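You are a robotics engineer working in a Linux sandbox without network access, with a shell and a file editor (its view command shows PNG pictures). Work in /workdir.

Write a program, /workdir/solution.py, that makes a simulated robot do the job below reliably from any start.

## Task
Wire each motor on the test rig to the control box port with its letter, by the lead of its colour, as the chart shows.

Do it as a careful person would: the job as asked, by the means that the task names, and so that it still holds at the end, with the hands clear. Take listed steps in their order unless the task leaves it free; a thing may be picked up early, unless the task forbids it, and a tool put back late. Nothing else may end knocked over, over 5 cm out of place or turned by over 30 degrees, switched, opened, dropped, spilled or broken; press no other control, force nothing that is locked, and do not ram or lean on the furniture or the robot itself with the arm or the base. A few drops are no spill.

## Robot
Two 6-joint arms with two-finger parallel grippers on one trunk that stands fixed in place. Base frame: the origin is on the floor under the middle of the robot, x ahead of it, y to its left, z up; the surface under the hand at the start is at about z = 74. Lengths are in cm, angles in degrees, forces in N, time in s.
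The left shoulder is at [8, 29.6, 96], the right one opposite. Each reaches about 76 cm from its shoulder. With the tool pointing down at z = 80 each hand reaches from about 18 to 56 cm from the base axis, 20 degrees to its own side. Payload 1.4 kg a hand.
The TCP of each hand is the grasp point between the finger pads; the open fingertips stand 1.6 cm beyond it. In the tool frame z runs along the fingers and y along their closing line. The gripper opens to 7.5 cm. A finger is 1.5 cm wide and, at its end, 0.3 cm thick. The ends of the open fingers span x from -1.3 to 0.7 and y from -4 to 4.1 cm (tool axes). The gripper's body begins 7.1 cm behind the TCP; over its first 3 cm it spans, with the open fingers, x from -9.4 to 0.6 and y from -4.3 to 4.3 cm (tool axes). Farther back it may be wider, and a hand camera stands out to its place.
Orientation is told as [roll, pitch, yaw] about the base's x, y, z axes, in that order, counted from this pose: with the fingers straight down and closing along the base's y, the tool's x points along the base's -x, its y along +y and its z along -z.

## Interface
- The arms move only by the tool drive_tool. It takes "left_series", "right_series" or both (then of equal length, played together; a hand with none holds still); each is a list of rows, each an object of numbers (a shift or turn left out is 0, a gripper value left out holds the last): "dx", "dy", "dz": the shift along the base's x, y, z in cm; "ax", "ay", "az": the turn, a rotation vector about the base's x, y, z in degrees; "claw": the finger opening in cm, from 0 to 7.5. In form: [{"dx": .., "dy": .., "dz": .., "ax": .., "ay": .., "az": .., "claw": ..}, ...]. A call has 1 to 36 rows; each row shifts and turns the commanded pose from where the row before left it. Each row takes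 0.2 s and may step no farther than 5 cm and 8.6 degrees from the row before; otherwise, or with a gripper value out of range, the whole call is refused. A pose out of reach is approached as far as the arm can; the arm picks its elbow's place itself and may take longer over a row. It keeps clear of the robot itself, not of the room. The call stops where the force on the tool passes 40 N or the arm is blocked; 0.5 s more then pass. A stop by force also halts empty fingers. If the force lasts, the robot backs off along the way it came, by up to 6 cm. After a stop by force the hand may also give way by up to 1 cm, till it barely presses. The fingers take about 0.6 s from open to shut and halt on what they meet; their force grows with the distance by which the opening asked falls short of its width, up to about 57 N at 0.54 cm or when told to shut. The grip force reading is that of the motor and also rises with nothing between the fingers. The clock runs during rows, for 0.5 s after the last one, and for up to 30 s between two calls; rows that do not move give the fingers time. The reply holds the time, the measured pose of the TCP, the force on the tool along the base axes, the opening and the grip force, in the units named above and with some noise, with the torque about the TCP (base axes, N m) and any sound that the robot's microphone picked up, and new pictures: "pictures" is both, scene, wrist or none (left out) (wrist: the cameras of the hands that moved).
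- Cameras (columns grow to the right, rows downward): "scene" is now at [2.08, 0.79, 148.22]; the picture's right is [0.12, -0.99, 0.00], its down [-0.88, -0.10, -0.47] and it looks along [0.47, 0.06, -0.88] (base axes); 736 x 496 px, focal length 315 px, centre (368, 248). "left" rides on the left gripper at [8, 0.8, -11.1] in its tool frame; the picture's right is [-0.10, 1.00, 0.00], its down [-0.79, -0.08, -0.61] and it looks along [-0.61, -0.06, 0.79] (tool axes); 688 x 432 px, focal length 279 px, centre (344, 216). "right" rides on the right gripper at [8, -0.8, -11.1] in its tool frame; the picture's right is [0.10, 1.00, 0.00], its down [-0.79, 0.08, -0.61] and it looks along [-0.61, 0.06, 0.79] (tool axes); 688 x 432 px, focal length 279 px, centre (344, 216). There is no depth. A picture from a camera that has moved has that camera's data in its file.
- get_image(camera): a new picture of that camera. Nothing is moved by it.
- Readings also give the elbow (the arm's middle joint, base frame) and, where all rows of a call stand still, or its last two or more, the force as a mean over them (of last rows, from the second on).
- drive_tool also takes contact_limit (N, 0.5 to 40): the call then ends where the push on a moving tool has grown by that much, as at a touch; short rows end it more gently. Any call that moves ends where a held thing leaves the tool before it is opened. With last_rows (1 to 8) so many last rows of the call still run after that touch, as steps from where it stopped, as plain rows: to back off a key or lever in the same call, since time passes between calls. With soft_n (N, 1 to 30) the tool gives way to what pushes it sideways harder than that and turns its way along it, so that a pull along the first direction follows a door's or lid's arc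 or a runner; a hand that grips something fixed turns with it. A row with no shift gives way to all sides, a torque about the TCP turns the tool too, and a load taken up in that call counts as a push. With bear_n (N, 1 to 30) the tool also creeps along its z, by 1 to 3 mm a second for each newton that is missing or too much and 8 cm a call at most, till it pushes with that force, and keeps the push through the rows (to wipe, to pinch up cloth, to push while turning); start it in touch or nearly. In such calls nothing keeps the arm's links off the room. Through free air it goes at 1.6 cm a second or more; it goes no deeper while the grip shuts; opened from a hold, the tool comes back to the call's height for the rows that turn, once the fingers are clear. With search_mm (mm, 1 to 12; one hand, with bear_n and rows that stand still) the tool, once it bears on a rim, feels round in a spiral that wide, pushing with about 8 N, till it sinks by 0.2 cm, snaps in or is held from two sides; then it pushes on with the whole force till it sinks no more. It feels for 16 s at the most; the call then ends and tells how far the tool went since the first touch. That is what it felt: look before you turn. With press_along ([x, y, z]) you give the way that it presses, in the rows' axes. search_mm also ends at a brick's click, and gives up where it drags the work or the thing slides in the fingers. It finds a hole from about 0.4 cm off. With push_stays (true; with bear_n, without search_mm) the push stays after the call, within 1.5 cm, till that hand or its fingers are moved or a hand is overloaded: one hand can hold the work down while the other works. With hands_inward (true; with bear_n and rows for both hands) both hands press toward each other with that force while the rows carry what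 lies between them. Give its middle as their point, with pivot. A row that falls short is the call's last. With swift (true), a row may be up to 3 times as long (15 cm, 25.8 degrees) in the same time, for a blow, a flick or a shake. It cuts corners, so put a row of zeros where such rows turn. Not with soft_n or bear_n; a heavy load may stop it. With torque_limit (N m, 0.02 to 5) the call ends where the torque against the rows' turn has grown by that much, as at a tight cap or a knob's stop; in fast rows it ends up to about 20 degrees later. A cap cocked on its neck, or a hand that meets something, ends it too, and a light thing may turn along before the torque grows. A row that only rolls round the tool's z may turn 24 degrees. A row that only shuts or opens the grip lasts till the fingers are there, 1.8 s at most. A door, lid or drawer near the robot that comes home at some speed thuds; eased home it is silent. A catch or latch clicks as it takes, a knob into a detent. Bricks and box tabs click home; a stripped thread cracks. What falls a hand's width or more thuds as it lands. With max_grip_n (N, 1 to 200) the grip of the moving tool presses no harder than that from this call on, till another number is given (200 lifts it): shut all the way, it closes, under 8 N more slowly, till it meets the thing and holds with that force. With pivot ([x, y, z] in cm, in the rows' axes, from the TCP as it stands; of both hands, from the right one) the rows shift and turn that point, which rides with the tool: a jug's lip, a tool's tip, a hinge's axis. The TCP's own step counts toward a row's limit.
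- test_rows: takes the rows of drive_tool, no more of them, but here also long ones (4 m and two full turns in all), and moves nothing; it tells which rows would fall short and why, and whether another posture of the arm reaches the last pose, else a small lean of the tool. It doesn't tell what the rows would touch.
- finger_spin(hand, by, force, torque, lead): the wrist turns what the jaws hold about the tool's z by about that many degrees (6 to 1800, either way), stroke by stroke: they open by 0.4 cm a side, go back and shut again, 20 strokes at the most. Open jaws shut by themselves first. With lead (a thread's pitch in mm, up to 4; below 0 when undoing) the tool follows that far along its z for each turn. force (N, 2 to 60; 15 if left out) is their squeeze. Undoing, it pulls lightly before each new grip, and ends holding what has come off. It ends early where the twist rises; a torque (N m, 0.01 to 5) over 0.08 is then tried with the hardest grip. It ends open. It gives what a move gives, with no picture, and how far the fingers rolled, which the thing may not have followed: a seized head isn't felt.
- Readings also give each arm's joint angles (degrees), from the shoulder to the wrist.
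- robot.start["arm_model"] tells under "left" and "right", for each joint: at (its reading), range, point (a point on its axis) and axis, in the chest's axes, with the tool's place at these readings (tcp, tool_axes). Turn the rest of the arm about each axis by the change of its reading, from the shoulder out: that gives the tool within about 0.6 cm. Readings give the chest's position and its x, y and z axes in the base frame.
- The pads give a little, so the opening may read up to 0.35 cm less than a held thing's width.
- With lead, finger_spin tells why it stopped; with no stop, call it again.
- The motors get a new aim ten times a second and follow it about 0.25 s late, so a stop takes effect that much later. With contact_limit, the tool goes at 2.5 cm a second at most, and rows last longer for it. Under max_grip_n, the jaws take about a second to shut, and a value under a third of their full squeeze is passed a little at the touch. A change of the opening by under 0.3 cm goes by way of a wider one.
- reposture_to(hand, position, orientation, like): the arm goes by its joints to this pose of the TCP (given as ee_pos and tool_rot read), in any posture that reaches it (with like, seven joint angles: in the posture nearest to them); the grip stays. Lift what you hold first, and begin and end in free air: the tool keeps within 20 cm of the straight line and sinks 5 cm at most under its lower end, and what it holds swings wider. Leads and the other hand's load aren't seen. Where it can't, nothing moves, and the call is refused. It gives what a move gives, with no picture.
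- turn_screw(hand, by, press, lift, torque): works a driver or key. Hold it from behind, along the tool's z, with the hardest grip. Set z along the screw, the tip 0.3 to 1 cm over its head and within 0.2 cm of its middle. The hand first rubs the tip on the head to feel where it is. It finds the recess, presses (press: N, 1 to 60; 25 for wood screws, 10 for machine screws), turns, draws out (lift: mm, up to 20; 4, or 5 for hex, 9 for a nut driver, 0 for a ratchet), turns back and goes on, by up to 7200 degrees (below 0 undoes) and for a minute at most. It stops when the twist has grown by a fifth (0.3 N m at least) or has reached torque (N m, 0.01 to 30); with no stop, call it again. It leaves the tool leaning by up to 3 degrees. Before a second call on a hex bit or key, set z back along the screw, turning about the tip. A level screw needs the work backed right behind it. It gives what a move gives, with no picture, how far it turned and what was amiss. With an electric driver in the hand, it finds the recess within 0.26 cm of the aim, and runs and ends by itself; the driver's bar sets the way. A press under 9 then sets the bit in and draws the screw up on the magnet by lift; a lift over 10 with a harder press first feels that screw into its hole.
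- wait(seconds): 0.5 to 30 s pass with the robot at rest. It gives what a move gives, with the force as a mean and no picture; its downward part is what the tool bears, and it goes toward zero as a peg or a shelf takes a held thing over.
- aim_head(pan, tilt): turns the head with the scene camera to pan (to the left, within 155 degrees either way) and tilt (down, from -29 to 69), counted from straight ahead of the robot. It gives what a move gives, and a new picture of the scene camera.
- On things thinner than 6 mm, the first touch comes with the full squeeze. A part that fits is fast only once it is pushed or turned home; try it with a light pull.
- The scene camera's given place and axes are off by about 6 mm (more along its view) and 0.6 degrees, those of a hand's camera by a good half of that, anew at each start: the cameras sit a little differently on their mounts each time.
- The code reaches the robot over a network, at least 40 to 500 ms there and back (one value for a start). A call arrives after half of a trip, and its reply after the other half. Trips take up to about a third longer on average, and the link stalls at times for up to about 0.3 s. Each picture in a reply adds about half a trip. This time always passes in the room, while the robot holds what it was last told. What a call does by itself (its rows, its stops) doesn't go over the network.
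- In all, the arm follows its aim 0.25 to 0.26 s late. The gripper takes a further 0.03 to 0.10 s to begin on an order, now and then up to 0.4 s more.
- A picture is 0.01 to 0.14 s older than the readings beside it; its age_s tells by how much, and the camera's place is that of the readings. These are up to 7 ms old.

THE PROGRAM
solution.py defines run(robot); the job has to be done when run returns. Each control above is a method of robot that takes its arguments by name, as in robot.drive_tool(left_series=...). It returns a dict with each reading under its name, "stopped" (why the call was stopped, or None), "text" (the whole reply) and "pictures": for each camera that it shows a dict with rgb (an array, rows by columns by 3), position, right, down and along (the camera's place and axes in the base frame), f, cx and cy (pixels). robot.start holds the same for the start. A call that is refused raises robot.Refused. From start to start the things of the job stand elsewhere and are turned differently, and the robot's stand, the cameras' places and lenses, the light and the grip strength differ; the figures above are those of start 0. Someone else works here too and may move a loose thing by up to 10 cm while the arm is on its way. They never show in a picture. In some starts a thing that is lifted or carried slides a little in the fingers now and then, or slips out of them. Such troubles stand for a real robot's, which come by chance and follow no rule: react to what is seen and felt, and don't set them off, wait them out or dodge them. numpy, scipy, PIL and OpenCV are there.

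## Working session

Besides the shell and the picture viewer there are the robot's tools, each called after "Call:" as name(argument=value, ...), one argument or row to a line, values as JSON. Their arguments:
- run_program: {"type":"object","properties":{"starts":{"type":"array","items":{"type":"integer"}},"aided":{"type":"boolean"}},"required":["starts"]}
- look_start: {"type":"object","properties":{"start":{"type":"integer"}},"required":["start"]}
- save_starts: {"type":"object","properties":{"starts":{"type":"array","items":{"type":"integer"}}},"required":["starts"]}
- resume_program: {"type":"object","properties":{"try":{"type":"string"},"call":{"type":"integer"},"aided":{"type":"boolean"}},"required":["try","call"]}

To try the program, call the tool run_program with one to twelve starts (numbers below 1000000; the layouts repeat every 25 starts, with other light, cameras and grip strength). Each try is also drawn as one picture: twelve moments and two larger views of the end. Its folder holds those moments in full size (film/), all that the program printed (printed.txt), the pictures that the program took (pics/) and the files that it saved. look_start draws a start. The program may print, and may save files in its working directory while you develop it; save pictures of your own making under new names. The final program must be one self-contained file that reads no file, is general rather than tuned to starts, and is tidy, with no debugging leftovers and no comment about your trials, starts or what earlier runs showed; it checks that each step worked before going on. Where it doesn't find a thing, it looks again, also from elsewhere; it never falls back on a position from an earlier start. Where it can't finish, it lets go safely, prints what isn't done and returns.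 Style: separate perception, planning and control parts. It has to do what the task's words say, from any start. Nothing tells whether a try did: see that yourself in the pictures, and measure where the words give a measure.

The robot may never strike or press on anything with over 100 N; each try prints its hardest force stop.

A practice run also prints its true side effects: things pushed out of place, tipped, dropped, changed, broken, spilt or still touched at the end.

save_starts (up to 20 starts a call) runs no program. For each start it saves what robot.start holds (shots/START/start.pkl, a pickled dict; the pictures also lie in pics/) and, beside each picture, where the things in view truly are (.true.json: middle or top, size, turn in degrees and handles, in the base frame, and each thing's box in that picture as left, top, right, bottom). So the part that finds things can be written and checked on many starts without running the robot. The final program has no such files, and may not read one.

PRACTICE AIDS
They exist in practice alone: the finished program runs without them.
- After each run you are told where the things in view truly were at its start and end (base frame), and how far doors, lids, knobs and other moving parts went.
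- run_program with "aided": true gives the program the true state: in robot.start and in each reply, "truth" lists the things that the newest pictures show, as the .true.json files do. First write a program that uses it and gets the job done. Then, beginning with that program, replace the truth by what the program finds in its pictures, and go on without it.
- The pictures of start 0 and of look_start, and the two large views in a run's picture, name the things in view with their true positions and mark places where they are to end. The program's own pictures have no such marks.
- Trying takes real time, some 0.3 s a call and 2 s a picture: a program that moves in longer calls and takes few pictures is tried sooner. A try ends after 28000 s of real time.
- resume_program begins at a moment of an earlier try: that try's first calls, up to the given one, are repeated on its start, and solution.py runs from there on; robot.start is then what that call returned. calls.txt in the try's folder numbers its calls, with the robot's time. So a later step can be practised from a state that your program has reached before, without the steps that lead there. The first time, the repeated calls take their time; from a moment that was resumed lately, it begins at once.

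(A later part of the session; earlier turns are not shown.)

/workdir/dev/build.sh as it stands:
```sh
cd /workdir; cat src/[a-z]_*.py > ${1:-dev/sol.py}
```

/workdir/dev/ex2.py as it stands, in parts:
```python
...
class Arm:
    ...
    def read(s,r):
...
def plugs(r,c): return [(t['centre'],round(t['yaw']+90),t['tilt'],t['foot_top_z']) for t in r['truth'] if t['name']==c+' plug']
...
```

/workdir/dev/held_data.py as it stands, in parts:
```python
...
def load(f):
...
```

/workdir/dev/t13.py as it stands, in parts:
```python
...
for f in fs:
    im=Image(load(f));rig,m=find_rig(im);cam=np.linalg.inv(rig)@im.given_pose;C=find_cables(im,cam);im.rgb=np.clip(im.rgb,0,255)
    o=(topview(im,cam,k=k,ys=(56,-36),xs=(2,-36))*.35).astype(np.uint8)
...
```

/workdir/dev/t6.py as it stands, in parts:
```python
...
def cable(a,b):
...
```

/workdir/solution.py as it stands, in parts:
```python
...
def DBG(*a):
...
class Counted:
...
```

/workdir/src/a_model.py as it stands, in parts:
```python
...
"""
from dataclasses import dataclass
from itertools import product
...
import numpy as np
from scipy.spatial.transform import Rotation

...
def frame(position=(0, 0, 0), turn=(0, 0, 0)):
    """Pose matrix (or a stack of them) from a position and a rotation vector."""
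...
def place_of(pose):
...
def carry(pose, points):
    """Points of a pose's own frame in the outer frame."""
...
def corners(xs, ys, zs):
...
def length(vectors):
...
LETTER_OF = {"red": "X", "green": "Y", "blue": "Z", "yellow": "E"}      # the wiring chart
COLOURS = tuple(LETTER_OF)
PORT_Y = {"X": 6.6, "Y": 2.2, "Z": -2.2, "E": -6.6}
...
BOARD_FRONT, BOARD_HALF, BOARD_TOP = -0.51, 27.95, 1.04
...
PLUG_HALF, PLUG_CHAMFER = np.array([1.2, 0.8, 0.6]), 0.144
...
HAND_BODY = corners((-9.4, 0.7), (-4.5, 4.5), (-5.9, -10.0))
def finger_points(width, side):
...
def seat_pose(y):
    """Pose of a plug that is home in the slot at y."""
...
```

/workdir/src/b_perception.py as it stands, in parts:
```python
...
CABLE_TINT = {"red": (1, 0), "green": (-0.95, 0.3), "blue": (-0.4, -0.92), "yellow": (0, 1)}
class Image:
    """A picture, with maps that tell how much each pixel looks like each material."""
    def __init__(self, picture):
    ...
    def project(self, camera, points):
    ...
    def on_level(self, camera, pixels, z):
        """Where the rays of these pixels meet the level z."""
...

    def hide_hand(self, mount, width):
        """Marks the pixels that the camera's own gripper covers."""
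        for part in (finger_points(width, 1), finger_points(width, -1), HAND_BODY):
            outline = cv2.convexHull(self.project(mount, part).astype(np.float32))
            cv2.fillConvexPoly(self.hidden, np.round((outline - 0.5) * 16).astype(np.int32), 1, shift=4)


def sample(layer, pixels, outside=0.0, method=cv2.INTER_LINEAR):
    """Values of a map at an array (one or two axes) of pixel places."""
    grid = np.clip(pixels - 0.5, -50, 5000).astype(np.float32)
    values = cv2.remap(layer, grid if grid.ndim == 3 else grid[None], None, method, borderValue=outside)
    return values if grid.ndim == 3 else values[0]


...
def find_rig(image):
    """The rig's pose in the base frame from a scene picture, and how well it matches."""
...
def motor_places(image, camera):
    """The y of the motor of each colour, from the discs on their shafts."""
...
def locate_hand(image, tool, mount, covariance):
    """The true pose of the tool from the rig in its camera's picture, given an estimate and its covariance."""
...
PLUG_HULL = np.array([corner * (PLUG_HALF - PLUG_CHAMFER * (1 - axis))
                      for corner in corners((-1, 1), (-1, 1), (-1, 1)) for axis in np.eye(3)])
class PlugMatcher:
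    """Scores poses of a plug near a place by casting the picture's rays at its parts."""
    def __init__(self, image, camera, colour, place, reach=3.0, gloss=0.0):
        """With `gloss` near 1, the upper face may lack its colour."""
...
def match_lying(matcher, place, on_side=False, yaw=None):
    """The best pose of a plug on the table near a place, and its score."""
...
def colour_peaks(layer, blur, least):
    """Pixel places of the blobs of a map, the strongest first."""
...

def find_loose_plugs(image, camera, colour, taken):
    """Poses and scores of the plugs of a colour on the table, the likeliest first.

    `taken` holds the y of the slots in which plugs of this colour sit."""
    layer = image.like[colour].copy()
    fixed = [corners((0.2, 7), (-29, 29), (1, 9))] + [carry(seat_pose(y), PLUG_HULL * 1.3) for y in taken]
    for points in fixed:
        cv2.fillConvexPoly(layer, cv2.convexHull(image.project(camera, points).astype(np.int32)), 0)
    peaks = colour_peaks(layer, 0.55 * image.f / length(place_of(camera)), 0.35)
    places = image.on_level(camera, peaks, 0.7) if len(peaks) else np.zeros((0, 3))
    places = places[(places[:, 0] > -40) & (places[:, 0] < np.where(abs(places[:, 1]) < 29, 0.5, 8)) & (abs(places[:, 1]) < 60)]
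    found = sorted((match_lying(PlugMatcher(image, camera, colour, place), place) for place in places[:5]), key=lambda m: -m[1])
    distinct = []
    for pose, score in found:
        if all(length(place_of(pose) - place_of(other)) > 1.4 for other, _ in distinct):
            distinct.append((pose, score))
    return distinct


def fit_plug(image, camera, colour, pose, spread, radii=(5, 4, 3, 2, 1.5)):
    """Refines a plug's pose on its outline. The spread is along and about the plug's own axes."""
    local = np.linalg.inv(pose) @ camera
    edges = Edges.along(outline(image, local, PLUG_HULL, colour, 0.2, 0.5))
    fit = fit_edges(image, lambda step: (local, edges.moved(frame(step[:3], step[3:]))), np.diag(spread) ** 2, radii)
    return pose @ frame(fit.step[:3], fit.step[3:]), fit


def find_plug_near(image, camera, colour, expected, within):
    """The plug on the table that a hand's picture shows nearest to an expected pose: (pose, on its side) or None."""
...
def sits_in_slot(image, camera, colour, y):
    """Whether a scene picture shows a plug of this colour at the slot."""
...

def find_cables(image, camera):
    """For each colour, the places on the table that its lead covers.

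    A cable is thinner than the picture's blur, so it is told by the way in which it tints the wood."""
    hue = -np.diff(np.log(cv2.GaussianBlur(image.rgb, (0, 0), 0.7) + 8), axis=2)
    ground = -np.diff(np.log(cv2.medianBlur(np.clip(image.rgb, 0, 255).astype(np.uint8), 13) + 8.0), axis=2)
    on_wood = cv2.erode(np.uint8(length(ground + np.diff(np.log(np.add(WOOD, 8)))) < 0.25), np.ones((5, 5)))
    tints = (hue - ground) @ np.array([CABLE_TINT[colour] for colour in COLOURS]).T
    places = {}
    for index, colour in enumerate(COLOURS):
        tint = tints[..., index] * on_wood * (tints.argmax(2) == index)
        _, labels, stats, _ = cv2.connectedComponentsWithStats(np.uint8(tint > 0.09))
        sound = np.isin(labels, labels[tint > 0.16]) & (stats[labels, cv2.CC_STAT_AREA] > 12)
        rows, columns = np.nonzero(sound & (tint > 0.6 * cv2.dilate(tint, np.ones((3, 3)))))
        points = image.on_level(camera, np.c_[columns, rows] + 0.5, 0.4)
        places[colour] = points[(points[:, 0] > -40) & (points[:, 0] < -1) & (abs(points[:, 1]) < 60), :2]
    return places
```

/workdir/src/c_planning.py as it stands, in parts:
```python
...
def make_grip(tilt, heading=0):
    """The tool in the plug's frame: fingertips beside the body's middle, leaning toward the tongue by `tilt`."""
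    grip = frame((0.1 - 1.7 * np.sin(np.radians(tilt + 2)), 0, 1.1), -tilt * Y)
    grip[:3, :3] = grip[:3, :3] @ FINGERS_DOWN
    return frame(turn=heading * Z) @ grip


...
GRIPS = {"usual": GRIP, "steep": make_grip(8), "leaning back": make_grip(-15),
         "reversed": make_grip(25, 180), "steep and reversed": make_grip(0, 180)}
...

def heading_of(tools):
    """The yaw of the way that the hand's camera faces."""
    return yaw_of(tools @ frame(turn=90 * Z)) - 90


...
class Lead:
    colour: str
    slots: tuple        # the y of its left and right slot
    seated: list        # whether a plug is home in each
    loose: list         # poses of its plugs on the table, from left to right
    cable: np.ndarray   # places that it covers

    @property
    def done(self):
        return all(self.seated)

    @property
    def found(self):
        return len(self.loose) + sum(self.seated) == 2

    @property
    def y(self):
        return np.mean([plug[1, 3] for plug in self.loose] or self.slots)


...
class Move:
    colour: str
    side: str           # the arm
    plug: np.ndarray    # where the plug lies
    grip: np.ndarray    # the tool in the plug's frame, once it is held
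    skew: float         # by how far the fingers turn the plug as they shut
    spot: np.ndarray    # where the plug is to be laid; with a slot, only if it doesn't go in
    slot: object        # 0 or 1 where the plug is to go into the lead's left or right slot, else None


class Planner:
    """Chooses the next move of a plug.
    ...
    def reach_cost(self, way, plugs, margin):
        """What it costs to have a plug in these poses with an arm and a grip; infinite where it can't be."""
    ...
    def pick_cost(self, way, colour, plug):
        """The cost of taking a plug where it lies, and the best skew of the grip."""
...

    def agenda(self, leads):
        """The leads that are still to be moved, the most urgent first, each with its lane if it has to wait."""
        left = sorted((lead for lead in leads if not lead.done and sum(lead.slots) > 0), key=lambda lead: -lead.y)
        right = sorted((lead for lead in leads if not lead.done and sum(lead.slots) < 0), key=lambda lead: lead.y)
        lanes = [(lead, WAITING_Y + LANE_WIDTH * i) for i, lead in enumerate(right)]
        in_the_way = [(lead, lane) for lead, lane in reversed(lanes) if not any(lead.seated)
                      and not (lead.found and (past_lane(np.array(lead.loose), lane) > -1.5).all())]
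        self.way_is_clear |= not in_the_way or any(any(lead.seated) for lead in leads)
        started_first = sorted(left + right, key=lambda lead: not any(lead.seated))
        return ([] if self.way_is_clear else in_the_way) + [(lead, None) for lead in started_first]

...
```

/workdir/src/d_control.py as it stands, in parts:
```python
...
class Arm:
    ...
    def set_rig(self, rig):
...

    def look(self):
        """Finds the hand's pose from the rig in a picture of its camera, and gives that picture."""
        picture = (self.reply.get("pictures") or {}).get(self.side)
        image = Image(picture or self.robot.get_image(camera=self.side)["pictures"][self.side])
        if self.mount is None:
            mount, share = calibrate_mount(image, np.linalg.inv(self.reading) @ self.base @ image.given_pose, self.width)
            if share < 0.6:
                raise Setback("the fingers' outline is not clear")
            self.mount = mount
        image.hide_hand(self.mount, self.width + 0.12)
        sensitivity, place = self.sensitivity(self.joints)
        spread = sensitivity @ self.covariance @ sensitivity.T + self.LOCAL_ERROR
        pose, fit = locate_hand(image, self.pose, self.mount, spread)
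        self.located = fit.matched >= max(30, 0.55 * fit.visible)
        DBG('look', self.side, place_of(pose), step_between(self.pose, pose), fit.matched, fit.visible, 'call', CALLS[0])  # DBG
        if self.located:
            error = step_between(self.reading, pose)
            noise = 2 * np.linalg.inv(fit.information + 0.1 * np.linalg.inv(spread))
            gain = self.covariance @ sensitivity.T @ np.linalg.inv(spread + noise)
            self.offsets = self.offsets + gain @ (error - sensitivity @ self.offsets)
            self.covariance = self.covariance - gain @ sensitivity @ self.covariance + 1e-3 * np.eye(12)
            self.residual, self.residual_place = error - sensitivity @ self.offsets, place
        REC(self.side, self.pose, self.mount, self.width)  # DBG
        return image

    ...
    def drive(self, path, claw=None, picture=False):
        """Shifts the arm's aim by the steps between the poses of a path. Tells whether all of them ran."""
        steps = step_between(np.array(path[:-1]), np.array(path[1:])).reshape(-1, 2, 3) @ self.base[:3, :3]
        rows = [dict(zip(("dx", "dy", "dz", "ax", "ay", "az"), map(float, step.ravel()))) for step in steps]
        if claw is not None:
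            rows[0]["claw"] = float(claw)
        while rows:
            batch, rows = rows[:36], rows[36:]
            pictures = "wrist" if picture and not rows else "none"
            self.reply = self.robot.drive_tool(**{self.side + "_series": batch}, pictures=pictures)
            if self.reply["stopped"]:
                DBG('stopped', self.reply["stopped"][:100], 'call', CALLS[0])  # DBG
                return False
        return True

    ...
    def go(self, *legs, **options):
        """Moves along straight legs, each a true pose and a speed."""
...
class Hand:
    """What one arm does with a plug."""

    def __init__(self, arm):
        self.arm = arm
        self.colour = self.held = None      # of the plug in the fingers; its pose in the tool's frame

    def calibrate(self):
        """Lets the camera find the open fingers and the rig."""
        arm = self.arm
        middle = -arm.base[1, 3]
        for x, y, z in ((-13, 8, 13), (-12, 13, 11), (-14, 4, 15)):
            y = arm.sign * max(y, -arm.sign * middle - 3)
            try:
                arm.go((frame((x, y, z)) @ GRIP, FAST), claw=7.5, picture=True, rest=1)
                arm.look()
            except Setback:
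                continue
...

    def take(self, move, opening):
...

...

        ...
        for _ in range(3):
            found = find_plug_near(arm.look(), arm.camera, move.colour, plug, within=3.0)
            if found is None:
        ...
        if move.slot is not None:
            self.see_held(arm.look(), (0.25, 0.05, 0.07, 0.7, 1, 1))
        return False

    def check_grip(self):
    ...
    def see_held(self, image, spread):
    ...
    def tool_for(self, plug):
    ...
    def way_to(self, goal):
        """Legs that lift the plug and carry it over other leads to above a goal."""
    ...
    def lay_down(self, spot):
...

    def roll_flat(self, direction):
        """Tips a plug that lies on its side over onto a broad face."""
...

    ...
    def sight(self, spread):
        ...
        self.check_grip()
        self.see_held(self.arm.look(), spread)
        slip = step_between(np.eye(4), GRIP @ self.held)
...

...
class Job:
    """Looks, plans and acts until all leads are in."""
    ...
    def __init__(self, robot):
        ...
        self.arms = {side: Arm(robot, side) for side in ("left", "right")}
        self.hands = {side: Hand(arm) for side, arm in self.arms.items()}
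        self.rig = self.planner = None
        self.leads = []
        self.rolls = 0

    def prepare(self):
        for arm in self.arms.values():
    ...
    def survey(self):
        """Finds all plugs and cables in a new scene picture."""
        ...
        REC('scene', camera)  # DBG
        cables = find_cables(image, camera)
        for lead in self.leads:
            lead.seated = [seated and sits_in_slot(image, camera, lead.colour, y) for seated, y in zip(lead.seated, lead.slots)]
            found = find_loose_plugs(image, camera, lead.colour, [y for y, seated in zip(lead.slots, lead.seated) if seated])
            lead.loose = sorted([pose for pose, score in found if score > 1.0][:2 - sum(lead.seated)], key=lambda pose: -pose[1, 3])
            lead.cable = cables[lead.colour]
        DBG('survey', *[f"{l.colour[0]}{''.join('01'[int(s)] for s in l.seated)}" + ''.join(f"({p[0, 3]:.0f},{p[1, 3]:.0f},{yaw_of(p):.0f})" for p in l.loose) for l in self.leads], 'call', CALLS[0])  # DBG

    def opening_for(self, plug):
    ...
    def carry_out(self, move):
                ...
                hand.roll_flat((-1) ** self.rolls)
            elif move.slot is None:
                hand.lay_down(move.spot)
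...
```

View /workdir/v/a.png

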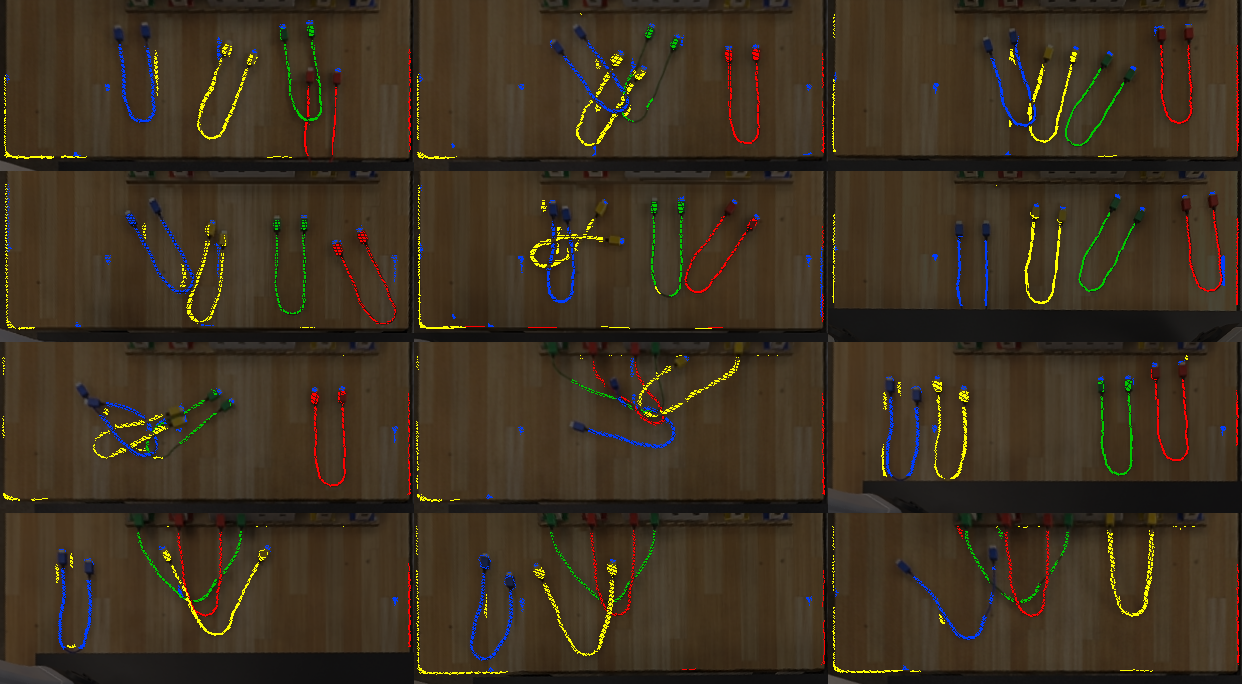

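```bash
cd /workdir; python3 - <<'E'
s=open('src/b_perception.py').read()
i=s.index('def find_cables')
s=s[:i]+'''def find_cables(image, camera, plugs):
    """For each colour, the places on the table that its cable covers, given the poses of its plugs.

    A cable is thinner than the picture's blur, so its colour is told by the way in which it tints the wood."""
    tints = [image.tint[colour].astype(np.float32) for colour in COLOURS]
    thin = np.any([(cv2.morphologyEx(tint, cv2.MORPH_TOPHAT, np.ones((7, 7))) > 0.13) & (tint > 0.13) for tint in tints], axis=0)
    hue = -np.diff(np.log(cv2.GaussianBlur(image.rgb, (0, 0), 0.8) + 8), axis=2)
    ground = -np.diff(np.log(cv2.medianBlur(np.clip(image.rgb, 0, 255).astype(np.uint8), 13) + 8.0), axis=2)
    kind = ((hue - ground) @ np.array([CABLE_TINT[colour] for colour in COLOURS]).T).argmax(2)
    inland = cv2.erode(np.uint8(cv2.medianBlur(np.uint8(255 * image.like["wood"]), 13) > 100), np.ones((5, 5))) > 0
    places = {}
    for index, colour in enumerate(COLOURS):
        mask = cv2.medianBlur(np.uint8(thin & inland & (kind == index)), 1)
        _, labels, stats, _ = cv2.connectedComponentsWithStats(mask)
        rows, columns = np.nonzero(mask & (stats[labels, cv2.CC_STAT_AREA] > 7))
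        points = image.on_level(camera, np.c_[columns, rows] + 0.5, 0.4)[:, :2]
        points = points[(points[:, 0] < -1) | (abs(points[:, 1]) > BOARD_HALF)]
        points = np.unique(np.round(points * 3) / 3, axis=0)
        ends = [carry(plug, np.outer(np.arange(-3, 2), X))[:, :2] for plug in plugs[colour]]
        places[colour] = linked(points, np.vstack(ends + [np.zeros((0, 2))]), gap=2.2)
    return places


def linked(points, seeds, gap):
    """The seeds and those points that a chain of short gaps joins to them."""
    points = np.vstack([seeds, points])
    tree = KDTree(points)
    _, labels = connected_components(tree.sparse_distance_matrix(tree, gap), directed=False)
    return points[np.isin(labels, labels[:len(seeds)])]


'''
s=s.replace('cv2.medianBlur(np.uint8(thin & inland & (kind == index)), 1)','np.uint8(thin & inland & (kind == index))')
open('src/b_perception.py','w').write(s)
s=open('src/a_model.py').read()
s=s.replace('from scipy.spatial.transform','from scipy.sparse.csgraph import connected_components\nfrom scipy.spatial import KDTree\nfrom scipy.spatial.transform')
open('src/a_model.py','w').write(s)
s=open('dev/t13.py').read()
s=s.replace('C=find_cables(im,cam);','''mot=motor_places(im,cam);S={c:[y for y in (mot[c],PORT_Y[LETTER_OF[c]]) if sits_in_slot(im,cam,c,y)] for c in COLOURS}
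    PL={c:[seat_pose(y) for y in S[c]]+[p for p,s in find_loose_plugs(im,cam,c,S[c]) if s>1][:2-len(S[c])] for c in COLOURS};C=find_cables(im,cam,PL);''')
open('dev/t13.py','w').write(s)
E
sh dev/build.sh; python3 dev/t13.py
```

```text
(no output)
```

View /workdir/v/a.png

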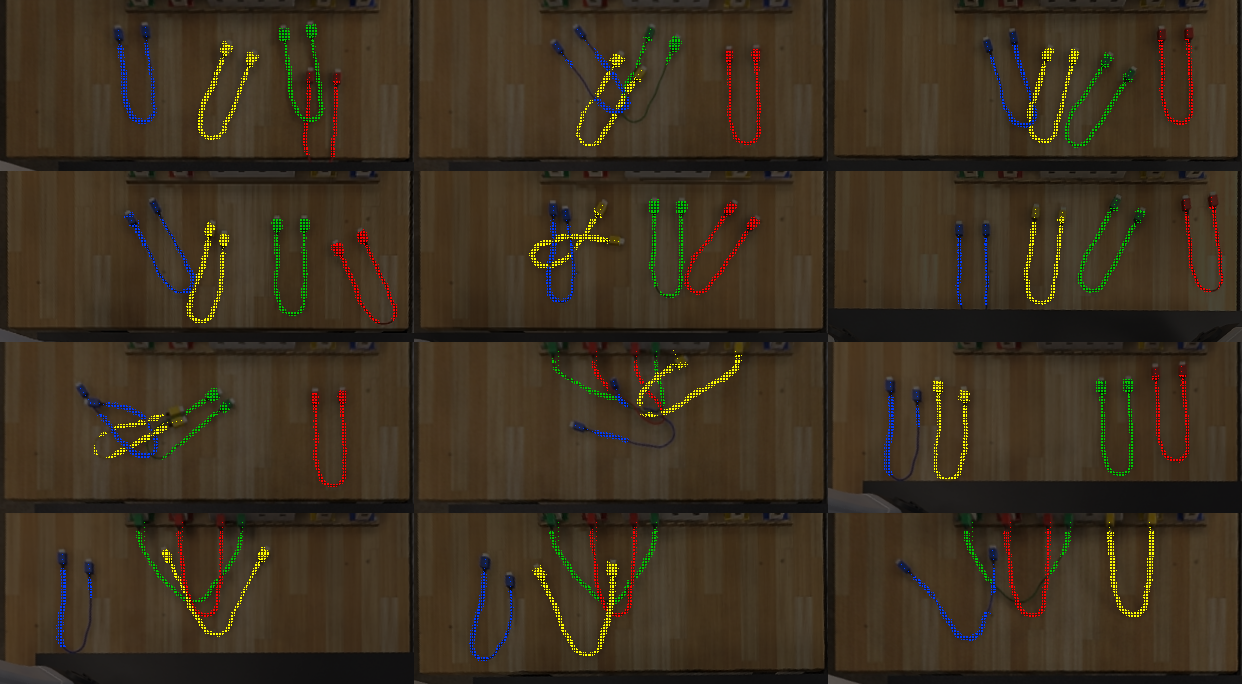

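```bash
cd /workdir; python3 - <<'E'
s=open('src/b_perception.py').read()
s=s.replace('''    kind = ((hue - ground) @ np.array([CABLE_TINT[colour] for colour in COLOURS]).T).argmax(2)
    inland = cv2.erode(np.uint8(cv2.medianBlur(np.uint8(255 * image.like["wood"]), 13) > 100), np.ones((5, 5))) > 0
''','''    shifts = (hue - ground) @ np.array([CABLE_TINT[colour] for colour in COLOURS]).T
    kind = shifts.argmax(2)
    thin |= (kind == COLOURS.index("green")) & (shifts.max(2) > 0.07)
    table = cv2.medianBlur(np.uint8(image.like["wood"] + image.like["vivid"] > 0.4), 13)
    inland = cv2.erode(table, np.ones((5, 5))) > 0
''').replace('gap=2.2','gap=2.8')
open('src/b_perception.py','w').write(s)
E
sh dev/build.sh; python3 dev/t13.py
```

```text
(no output)
```

View /workdir/v/a.png

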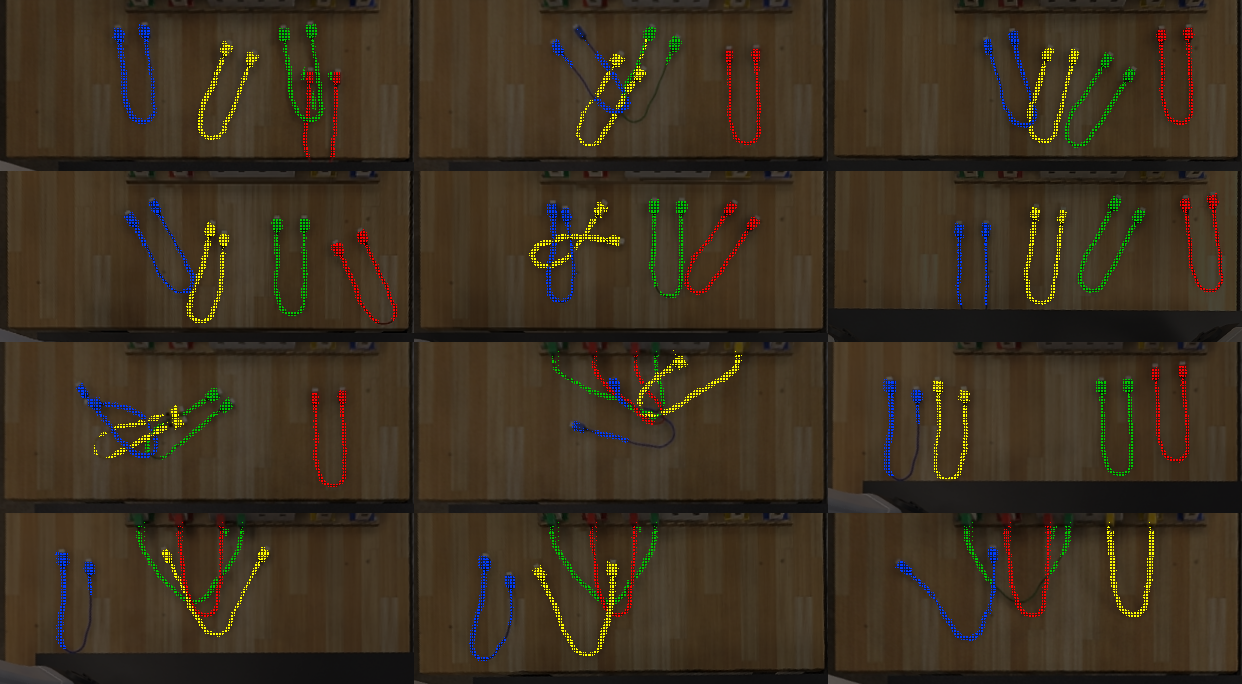

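```bash
cd /workdir; cat > dev/t14.py <<'E'
from top import *
for d,i,x,y0,y1 in (('runs/014_start1',8,-18,38,33),('runs/013_start8',-1,-15,5,0),('runs/014_start1',8,-18,34,30),('runs/014_start3',22,-17,11,6)):
    f=sorted(glob.glob(d+'/pics/*scene.png'))[i];im=Image(load(f));rig,m=find_rig(im);cam=np.linalg.inv(rig)@im.given_pose
    a,b=im.project(cam,[(x,y0,.3),(x,y1,.3)]).astype(int);row=im.rgb[a[1],a[0]:b[0]]
    print(f);print(row.T.round().astype(int))
E
python3 dev/t14.py
```

```text
runs/014_start1/pics/064_scene.png
[[205 211 212 211 211 214 213 204 106 100 189 192 194 203 211 217 216 211 208 201 199]
 [164 170 173 172 173 176 177 171  82  77 159 159 162 172 182 187 185 177 170 161 158]
 [111 117 120 120 121 126 136 152  88  85 145 125 122 130 140 145 141 130 123 114 112]]
runs/013_start8/pics/002_scene.png
[[161 162 171 183 191 188 195 205 210 217 211 209 202 205 207 176 125 166 205]
 [133 132 140 153 160 157 164 174 180 189 182 180 172 176 183 161 117 154 183]
 [ 70  80  95 110 115 113 122 132 140 152 144 139 131 138 145 121  71 112 142]]
runs/014_start1/pics/064_scene.png
[[209 199 197 204 213 212 214 216 216 214 213 187 181 195 196 197]
 [172 159 157 165 176 177 181 185 183 177 172 143 135 149 149 149]
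 [125 112 110 117 129 133 139 142 135 114  94  61  63  87  92  92]]
runs/014_start3/pics/249_scene.png
[[129 139 145 151 155 159 165 166 166 164 168 170 138 170 196 197 192 185 184 188]
 [120 121 118 119 118 121 126 126 125 125 121 113  72 108 150 165 163 156 154 156]
 [ 74  77  77  79  77  79  81  82  80  78  76  73  37  72 112 120 118 110 110 110]]
```

```bash
cd /workdir; python3 - <<'E'
s=open('src/b_perception.py').read()
s=s.replace('''    ground = -np.diff(np.log(cv2.medianBlur(np.clip(image.rgb, 0, 255).astype(np.uint8), 13) + 8.0), axis=2)
    shifts = (hue - ground) @''','''    ground = cv2.medianBlur(np.clip(image.rgb, 0, 255).astype(np.uint8), 13) + 8.0
    shifts = (hue + np.diff(np.log(ground), axis=2)) @''').replace('''    table = cv2.medianBlur(np.uint8(image.like["wood"] + image.like["vivid"] > 0.4), 13)
    inland = cv2.erode(table, np.ones((5, 5))) > 0
''','''    table = (ground[..., 0] > np.maximum(110, 1.2 * ground[..., 2])) | (cv2.blur(image.like["vivid"], (9, 9)) > 0.1)
    inland = cv2.erode(np.uint8(table), np.ones((5, 5))) > 0
''').replace('''    thin |= (kind == COLOURS.index("green")) & (shifts.max(2) > 0.07)
''','''    thin |= (cv2.morphologyEx(image.rgb[..., 0], cv2.MORPH_BLACKHAT, np.ones((5, 5))) > 40) & (shifts.max(2) > 0.07)
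''')
open('src/b_perception.py','w').write(s)
E
sh dev/build.sh; python3 dev/t13.py
```

```text
(no output)
```

View /workdir/v/a.png

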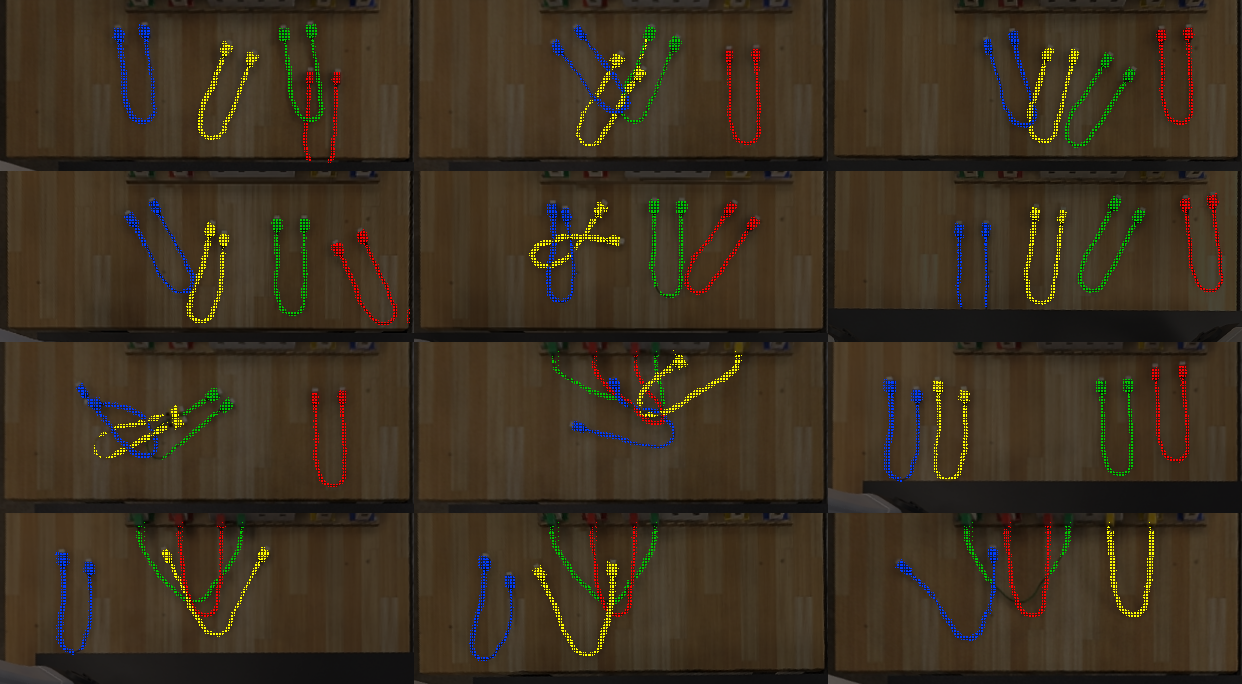

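```bash
cd /workdir; cp solution.py dev/sol_014.py; python3 - <<'E'
s=open('src/b_perception.py').read()
# matching pursuit for touching plugs
a=s.index('def find_loose_plugs');b=s.index('def fit_plug')
s=s[:a]+'''def find_loose_plugs(image, camera, colour, taken):
    """Poses of the plugs of a colour on the table, from left to right.

    `taken` holds the y of the slots in which plugs of this colour sit."""
    image = image.without(camera, [carry(seat_pose(y), PLUG_HULL * 1.3) for y in taken])
    layer = image.like[colour].copy()
    fill(layer, image.project(camera, corners((0.2, 7), (-29, 29), (1, 9))), 0)
    plugs = []
    while len(plugs) + len(taken) < 2:
        peaks = colour_peaks(layer * (1 - image.hidden), 0.55 * image.f / length(place_of(camera)), 0.3)
        places = image.on_level(camera, peaks, 0.7) if len(peaks) else np.zeros((0, 3))
        x, y = places[:, 0], abs(places[:, 1])
        places = places[(x > -40) & (x < np.where(y < 29, 0.5, 8)) & (y < 60)]
        found = [match_lying(PlugMatcher(image, camera, colour, place), place) for place in places[:4 - len(plugs)]]
        pose, score = max(found, key=lambda match: match[1], default=(None, 0))
        if score < 1.0:
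            break
        plugs.append(pose)
        image = image.without(camera, [carry(pose, PLUG_HULL * 1.1)])
    return sorted(plugs, key=lambda pose: -pose[1, 3])


'''+s[b:]
a=s.index('    def hide_hand');b=s.index('def sample')
s=s[:a]+'''    def without(self, camera, bodies):
        """The picture with the pixels hidden that these convex bodies cover."""
        image = copy(self)
        image.hidden = self.hidden.copy()
        for points in bodies:
            fill(image.hidden, self.project(camera, points), 1)
        return image


def fill(layer, pixels, value):
    hull = cv2.convexHull(np.clip(pixels, -2e4, 2e4).astype(np.float32))
    cv2.fillConvexPoly(layer, np.round((hull - 0.5) * 16).astype(np.int32), value, shift=4)


'''+s[b:]
open('src/b_perception.py','w').write(s)
s=open('src/a_model.py').read()
s=s.replace('from dataclasses','from copy import copy\nfrom dataclasses')
open('src/a_model.py','w').write(s)

s=open('src/c_planning.py').read()
s=s.replace("frame((0.1 - 1.7 * np.sin(np.radians(tilt + 2)), 0, 1.1), -tilt * Y)","frame((0.1 - 2.25 * np.sin(np.radians(tilt + 2)), 0, 1.2), -tilt * Y)")
s=s.replace('''def heading_of(tools):''','''def aloft(x, y, z, yaw=0, pitch=0):
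    """Pose of a plug in the air, with its tongue raised by `pitch`."""
    return frame((x, y, z), yaw * Z) @ frame(turn=-pitch * Y)


HANGING = 43.0      # a lead that is held this high by one plug hangs free
# Ways to lay a hanging lead out sideways. The hand faces the way it goes, so that the lower plug lands on its belly.
LAYOUTS = np.array([[aloft(x, y + side * across, z, side * yaw, pitch) for x, across, z, yaw, pitch in (
    (-12, 2, HANGING, 55, 40), (-10, 6, 35, 55, 35), (-8, 13, 26, 50, 25), (-7, 19, 16, 30, 10), (-7, 20, 7, 0, 0),
    (-7, 18, PLUG_HALF[2], 0, 0))] for side in (1, -1) for y in np.arange(-24, 47, 2.0) if -26 <= y + 18 * side <= 48])


def heading_of(tools):''')
s=s.replace('''    slot: object        # 0 or 1 where the plug is to go into the lead's left or right slot, else None
''','''    slot: object = None     # 0 or 1 where the plug is to go into the lead's left or right slot
    route: tuple = ()   # poses of the plug on its way, where the whole lead is to be lifted
''')
s=s.replace('''    def agenda(self, leads):''','''    def lift_out(self, lead, leads, aim):
        """A move that lifts a whole lead clear by one plug and lays it out afresh, near y = aim."""
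        low, high = np.sort(LAYOUTS[:, [0, -1], 1, 3]).T
        room = 0.03 * abs((low + high) / 2 - aim)
        for other in leads:
            if other is not lead:
                inside = (other.cable[:, 1] > low[:, None] - 6) & (other.cable[:, 1] < high[:, None] + 4)
                room = room + (0.3 if other.done else 4) * inside.sum(1) / max(1, len(other.cable))
        middle = lead.cable.mean(0)
        options = []
        for way, plug in product(product(self.arms, ("usual", "steep")), lead.loose):
            first, skew = self.pick_cost(way, lead.colour, plug)
            if np.isinf(first):
                continue
            if ("layouts", way) not in self.spot_costs:
                costs = self.reach_cost(way, LAYOUTS.reshape(-1, 4, 4), margin=5)
                self.spot_costs["layouts", way] = costs.reshape(len(LAYOUTS), -1).mean(1)
            cost = self.spot_costs["layouts", way] + room
            aside = np.array([0, 5, -5, 10, -10, 16, -16])
            rises = np.array([[aloft(-13, middle[1] + y / 2, 22, 0, 20), aloft(-13, middle[1] + y, HANGING, 0, 45)] for y in aside])
            rise = self.reach_cost(way, rises.reshape(-1, 4, 4), margin=5).reshape(-1, 2).sum(1) + 0.02 * abs(aside)
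            *route, spot = *rises[rise.argmin()], *LAYOUTS[cost.argmin()]
            options.append((first + cost.min() + rise.min() + 0.01 * abs(plug[1, 3] - aim),
                            Move(lead.colour, way[0], plug, GRIPS[way[1]], skew, spot, route=tuple(route))))
        cost, move = min(options, key=lambda option: option[0], default=(np.inf, None))
        DBG('lift', lead.colour, round(cost, 2), None if move is None else [place_of(p).round() for p in move.route[1:3]])  # DBG
        return move if np.isfinite(cost) else None

    def agenda(self, leads):''')
open('src/c_planning.py','w').write(s)

s=open('src/d_control.py').read()
s=s.replace('''    def look(self):
        """Finds the hand's pose from the rig in a picture of its camera, and gives that picture."""''','''    def look(self, plugs=()):
        """Finds the hand's pose from the rig in a picture of its camera, and gives that picture.

        `plugs` are the poses of plugs that cover parts of the rig."""''')
s=s.replace('''        image.hide_hand(self.mount, self.width + 0.12)
''','''        image = image.without(self.mount, [finger_points(self.width + 0.12, side) for side in (1, -1)] + [HAND_BODY])
''').replace('''locate_hand(image, self.pose, self.mount, spread)
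        self.located = fit.matched >= max(30, 0.55 * fit.visible)''','''locate_hand(image.without(self.camera, [carry(plug, PLUG_HULL) for plug in plugs]), self.pose, self.mount, spread)
        self.located = fit.matched >= max(30, 0.45 * fit.visible)''')
s=s.replace('''    def __init__(self, arm):
        self.arm = arm
''','''    def __init__(self, arm, leads):
        self.arm, self.leads = arm, leads
''').replace('''    def calibrate(self):''','''    def look(self):
        seated = [seat_pose(y) for lead in self.leads for y in lead.taken]
        return self.arm.look(seated + ([] if self.held is None else [self.plug]))

    def calibrate(self):''').replace('find_plug_near(arm.look(),','find_plug_near(self.look(),').replace('self.see_held(arm.look(),','self.see_held(self.look(),').replace('self.see_held(self.arm.look(),','self.see_held(self.look(),')
s=s.replace('''        self.hands = {side: Hand(arm) for side, arm in self.arms.items()}
        self.rig = self.planner = None
        self.leads = []
''','''        self.leads = []
        self.hands = {side: Hand(arm, self.leads) for side, arm in self.arms.items()}
        self.rig = self.planner = None
''')
a=s.index('        cables = find_cables(image, camera)');b=s.index("        DBG('survey'")
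s=s[:a]+'''        for lead in self.leads:
            lead.seated = [seated and sits_in_slot(image, camera, lead.colour, y) for seated, y in zip(lead.seated, lead.slots)]
            lead.loose = find_loose_plugs(image, camera, lead.colour, lead.taken)
        cables = find_cables(image, camera, {lead.colour: lead.loose + [seat_pose(y) for y in lead.taken] for lead in self.leads})
        for lead in self.leads:
            lead.cable = cables[lead.colour]
'''+s[b:]
s=s.replace('''    def roll_flat(self''','''    def lay_out(self, route, spot):
        """Lifts the whole lead and lays it down anew."""
        arm = self.arm
        legs = [(self.tool_for(plug), 2.5) for plug in route]
        arm.go(self.way_to(spot)[0], *legs[:2], rest=5)
        self.check_grip()
        arm.robot.get_image(camera="scene")  # DBG
        arm.go(legs[2], rest=8)
        arm.robot.get_image(camera="scene")  # DBG
        arm.go(*legs[3:5])
        arm.robot.get_image(camera="scene")  # DBG
        arm.go(*legs[5:])
        self.lay_down(spot)

    def roll_flat(self''')
s=s.replace('''            elif move.slot is None:''','''            elif move.route:
                hand.lay_out(move.route, move.spot)
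            elif move.slot is None:''')
s=s.replace("self.reply[\"stopped\"][:100]","self.reply[\"stopped\"][:60], self.reply[self.side + '_force'], place_of(self.pose) if self.kinematics else ''")
open('src/d_control.py','w').write(s)
s=open('src/c_planning.py').read()
s=s.replace('''    @property
    def found(self):''','''    @property
    def taken(self):
        return [y for y, seated in zip(self.slots, self.seated) if seated]

    @property
    def found(self):''')
open('src/c_planning.py','w').write(s)
E
cat > dev/ex3.py <<'E'

def run(robot):
    job=Job(Counted(robot));job.prepare();L={l.colour:l for l in job.leads}
    for c,aim in (('blue',40),('yellow',20)):
        job.survey();m=job.planner.lift_out(L[c],job.leads,aim)
        if m: job.carry_out(m)
    job.survey()
E
sh dev/build.sh; sed -i 's/\[p for p,s in find_loose_plugs(im,cam,c,S\[c\]) if s>1\]\[:2-len(S\[c\])\]/find_loose_plugs(im,cam,c,S[c])/' dev/t13.py; cat > dev/t15.py <<'E'
from held_data import *
import time
sol.REC=lambda *a:None
def offline(f,s):
    st=pickle.load(open('shots/%d/start.pkl'%(s%25),'rb'));pic=load(f)
    class Rb:
        start=st
        def get_image(s,camera): return {'pictures':{'scene':pic}}
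    job=Job(Rb());im=Image(pic);job.rig,m=find_rig(im);cam=np.linalg.inv(job.rig)@im.given_pose;motors=motor_places(im,cam)
    for colour,letter in LETTER_OF.items(): job.leads.append(Lead(colour,tuple(sorted((motors[colour],PORT_Y[letter]),reverse=True)),[True,True],[],None))
    for a in job.arms.values(): a.set_rig(job.rig)
    job.planner=Planner(job.arms);job.survey();return job
if __name__=='__main__':
  sol.DBG=print
  for f,s in (('runs/014_start8/pics/011_scene.png',8),('runs/014_start8/pics/029_scene.png',8),(sorted(glob.glob('runs/009_start16/pics/*scene.png'))[-1],16)):
    job=offline(f,s);t=time.time()
    for l,aim in ((job.leads[2],40),(job.leads[3],20)):
        m=job.planner.lift_out(l,job.leads,aim)
        if m:print(m.side,place_of(m.plug),place_of(m.spot),time.time()-t)
E
python3 dev/t15.py
```

```text
survey r00(-11,-14,2)(-10,-20,0) g00(-6,4,-21)(-8,-2,-25) b00(-9,24,37)(-5,19,39) y00(-11,11,-28)(-15,6,-38) call 0
lift blue 0.16 [array([-13.,  16.,  43.]), array([-12.,  32.,  43.])]
left [-8.79 23.98  0.6 ] [-7.  48.   0.6] 0.192979097366333
lift yellow 0.69 [array([-13.,  12.,  43.]), array([-12.,  32.,  43.])]
left [-11.39  10.83   0.6 ] [-7.  48.   0.6] 0.4355967044830322
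survey r00(-11,-14,2)(-10,-20,0) g00(-10,9,-58)(-12,6,-52) b00(-9,37,28)(-12,35,83) y00(-14,17,-53)(-16,17,-81) call 0
lift blue 1.35 [array([-13.,  30.,  43.]), array([-12.,  32.,  43.])]
left [-9.18 37.5   0.6 ] [-7.  48.   0.6] 0.1993551254272461
lift yellow 3.48 [array([-13.,  24.,  43.]), array([-12.,  32.,  43.])]
left [-13.81  17.08   0.6 ] [-7.  48.   0.6] 0.2840104103088379
survey r00(-6,-14,-33)(-10,-19,-38) g00(-6,3,-1)(-6,-3,-3) b00(-7,25,2)(-8,22,11) y00(-7,15,-29)(-13,12,-97) call 0
lift blue 3.16 [array([-13.,  24.,  43.]), array([-12.,  38.,  43.])]
left [-6.86 25.07  0.6 ] [-7.  22.   0.6] 0.2738068103790283
lift yellow 3.94 [array([-13.,  20.,  43.]), array([-12.,  20.,  43.])]
left [-6.64 14.57  0.6 ] [-7.   4.   0.6] 0.4430215358734131
```

```bash
cd /workdir; cat > dev/ex3.py <<'E'

def layouts(k):
    return np.array([[aloft(x, y + side * across, z, side * yaw*k, pitch) for x, across, z, yaw, pitch in (
    (-12, 2, HANGING, 55, 40), (-10, 6, 35, 55, 35), (-8, 13, 26, 50, 25), (-7, 19, 16, 30, 10), (-7, 20, 7, 0, 0),
    (-7, 18, PLUG_HALF[2], 0, 0))] for side in (1, -1) for y in np.arange(-24, 47, 2.0) if -26 <= y + 18 * side <= 48])
def run(robot):
    global LAYOUTS
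    job=Job(Counted(robot));job.prepare();L={l.colour:l for l in job.leads}
    for c,aim,k in (('blue',40,1 if job.rig[1,3]>-8 else .4),('yellow',18,.3)):
        LAYOUTS=layouts(k);job.planner.spot_costs={};DBG('k',k)
        job.survey();m=job.planner.lift_out(L[c],job.leads,aim)
        if m: job.carry_out(m)
    job.survey()
E
sh dev/build.sh; cat dev/sol.py dev/ex3.py > solution.py
```

```text
(no output)
```

Call:
run_program(
  starts=[8,16,22,0],
)

```text
start 8: the program ran to its end; ended at 81 s after 37 calls; force stops 0; side effects: none; picture: runs/015_start8/film.png
truly, at the start (base frame, cm): blue motor lead middle [36.6, 17.6, 74.4]; blue plug middle [43.9, 26.9, 74.6], turned -53.0 degrees; blue plug middle [47.2, 21.9, 74.6], turned -52.0 degrees; yellow motor lead middle [30.0, 17.3, 74.4]; yellow plug middle [41.2, 13.8, 74.6], turned -121.0 degrees; yellow plug middle [37.9, 8.9, 74.7], turned -124.0 degrees; green motor lead middle [35.5, 8.3, 74.4]; green plug middle [47.1, 6.7, 74.6], turned -111.0 degrees; green plug middle [44.8, 1.1, 74.6], turned -114.0 degrees; red motor lead middle [31.0, -14.4, 74.3]; red plug middle [42.1, -10.9, 74.6], turned -88.0 degrees; red plug middle [42.4, -16.9, 74.6], turned -88.0 degrees; wiring chart middle [69.9, 3.7, 83.8], turned -90.0 degrees
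truly, at the end (base frame, cm): blue motor lead middle [31.6, 48.0, 74.3]; blue plug middle [45.4, 51.3, 74.6], turned -95.0 degrees; blue plug middle [35.4, 34.0, 74.6], turned -144.0 degrees; yellow motor lead middle [42.4, 33.6, 75.1]; yellow plug middle [44.3, 42.0, 74.8], turned 81.0 degrees; yellow plug middle [34.5, 24.6, 74.7], turned 157.0 degrees; green motor lead middle [39.1, 43.9, 75.2]; green plug middle [50.0, 48.4, 74.8], turned -42.0 degrees; green plug middle [40.8, 31.1, 74.6], turned -156.0 degrees; red motor lead middle [31.0, -14.4, 74.3]; red plug middle [42.1, -10.9, 74.6], turned -88.0 degrees; red plug middle [42.4, -16.9, 74.6], turned -88.0 degrees

start 16: the program ran to its end; ended at 81 s after 37 calls; force stops 0; side effects: none; picture: runs/015_start16/film.png
truly, at the start (base frame, cm): blue motor lead middle [34.0, 16.3, 74.4]; blue plug middle [45.8, 18.0, 74.6], turned -89.0 degrees; blue plug middle [44.7, 15.1, 74.6], turned -80.0 degrees; yellow motor lead middle [38.1, 15.1, 74.6]; yellow plug middle [45.9, 7.6, 74.7], turned 58.0 degrees; yellow plug middle [39.1, 4.5, 74.6], turned -6.0 degrees; green motor lead middle [35.1, -7.3, 74.3]; green plug middle [46.4, -4.3, 74.6], turned -90.0 degrees; green plug middle [46.4, -10.3, 74.6], turned -90.0 degrees; red motor lead middle [35.1, -17.1, 74.3]; red plug middle [46.1, -21.0, 74.6], turned -125.0 degrees; red plug middle [42.7, -26.0, 74.6], turned -125.0 degrees
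truly, at the end (base frame, cm): blue motor lead middle [45.1, 21.9, 74.8]; blue plug middle [44.5, 12.0, 74.9], turned -64.0 degrees; blue plug middle [37.3, 31.4, 74.6], turned -151.0 degrees; yellow motor lead middle [31.4, 4.1, 74.5]; yellow plug middle [45.2, 2.9, 74.6], turned 100.0 degrees; yellow plug middle [34.4, 17.7, 74.6], turned 151.0 degrees; green motor lead middle [35.1, -7.3, 74.3]; green plug middle [46.4, -4.3, 74.6], turned -90.0 degrees; green plug middle [46.4, -10.3, 74.6], turned -90.0 degrees; red motor lead middle [35.1, -17.1, 74.3]; red plug middle [46.1, -21.0, 74.6], turned -125.0 degrees; red plug middle [42.7, -26.0, 74.6], turned -125.0 degrees

start 22: the program ran to its end; ended at 62 s after 25 calls; force stops 0; side effects: none; picture: runs/015_start22/film.png
truly, at the start (base frame, cm): blue motor lead middle [33.8, 14.5, 74.3]; blue plug middle [43.0, 21.1, 74.6], turned -70.0 degrees; blue plug middle [45.7, 15.7, 74.6], turned -73.0 degrees; yellow motor lead middle [32.7, 10.4, 74.5]; yellow plug middle [45.5, 8.5, 74.6], turned -107.0 degrees; yellow plug middle [40.3, 3.2, 74.6], turned -108.0 degrees; green motor lead middle [29.3, -20.8, 74.3]; green plug middle [38.1, -13.2, 74.6], turned -64.0 degrees; green plug middle [40.7, -18.6, 74.6], turned -64.0 degrees; red motor lead middle [34.5, -32.0, 74.3]; red plug middle [45.9, -29.7, 74.6], turned -94.0 degrees; red plug middle [45.5, -35.7, 74.6], turned -94.0 degrees
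truly, at the end (base frame, cm): blue motor lead middle [45.7, 23.1, 74.7]; blue plug middle [44.6, 12.2, 75.2], turned -12.0 degrees; blue plug middle [36.6, 31.7, 74.6], turned -140.0 degrees; yellow motor lead middle [36.0, 14.4, 74.3]; yellow plug middle [46.3, 8.8, 74.6], turned -135.0 degrees; yellow plug middle [41.0, 3.3, 74.6], turned -142.0 degrees; green motor lead middle [29.3, -20.8, 74.3]; green plug middle [38.1, -13.2, 74.6], turned -64.0 degrees; green plug middle [40.7, -18.6, 74.6], turned -64.0 degrees; red motor lead middle [34.5, -32.0, 74.3]; red plug middle [45.9, -29.7, 74.6], turned -94.0 degrees; red plug middle [45.5, -35.7, 74.6], turned -94.0 degrees
Trying anew: the yellow plug is not where it was.

start 0: the program ran to its end; ended at 76 s after 36 calls; force stops 0; side effects: none; picture: runs/015_start0/film.png
truly, at the start (base frame, cm): blue motor lead middle [35.8, 33.2, 74.3]; blue plug middle [46.5, 37.9, 74.6], turned -81.0 degrees; blue plug middle [47.4, 31.9, 74.6], turned -81.0 degrees; yellow motor lead middle [28.6, 19.8, 74.3]; yellow plug middle [40.3, 20.7, 74.6], turned -101.0 degrees; yellow plug middle [39.1, 14.8, 74.6], turned -101.0 degrees; green motor lead middle [33.8, 6.0, 74.3]; green plug middle [45.5, 6.6, 74.6], turned -102.0 degrees; green plug middle [44.2, 0.8, 74.6], turned -102.0 degrees; red motor lead middle [31.0, -7.4, 74.3]; red plug middle [42.6, -6.3, 74.6], turned -100.0 degrees; red plug middle [41.6, -12.2, 74.6], turned -100.0 degrees
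truly, at the end (base frame, cm): blue motor lead middle [35.9, 49.5, 74.5]; blue plug middle [46.2, 55.8, 74.6], turned 125.0 degrees; blue plug middle [35.0, 36.4, 74.6], turned -6.0 degrees; yellow motor lead middle [31.9, 30.4, 74.6]; yellow plug middle [45.7, 32.2, 74.7], turned -95.0 degrees; yellow plug middle [35.2, 17.0, 74.6], turned -153.0 degrees; green motor lead middle [33.8, 6.0, 74.3]; green plug middle [45.5, 6.6, 74.6], turned -102.0 degrees; green plug middle [44.2, 0.8, 74.6], turned -102.0 degrees; red motor lead middle [31.0, -7.4, 74.3]; red plug middle [42.6, -6.3, 74.6], turned -100.0 degrees; red plug middle [41.6, -12.2, 74.6], turned -100.0 degrees
```

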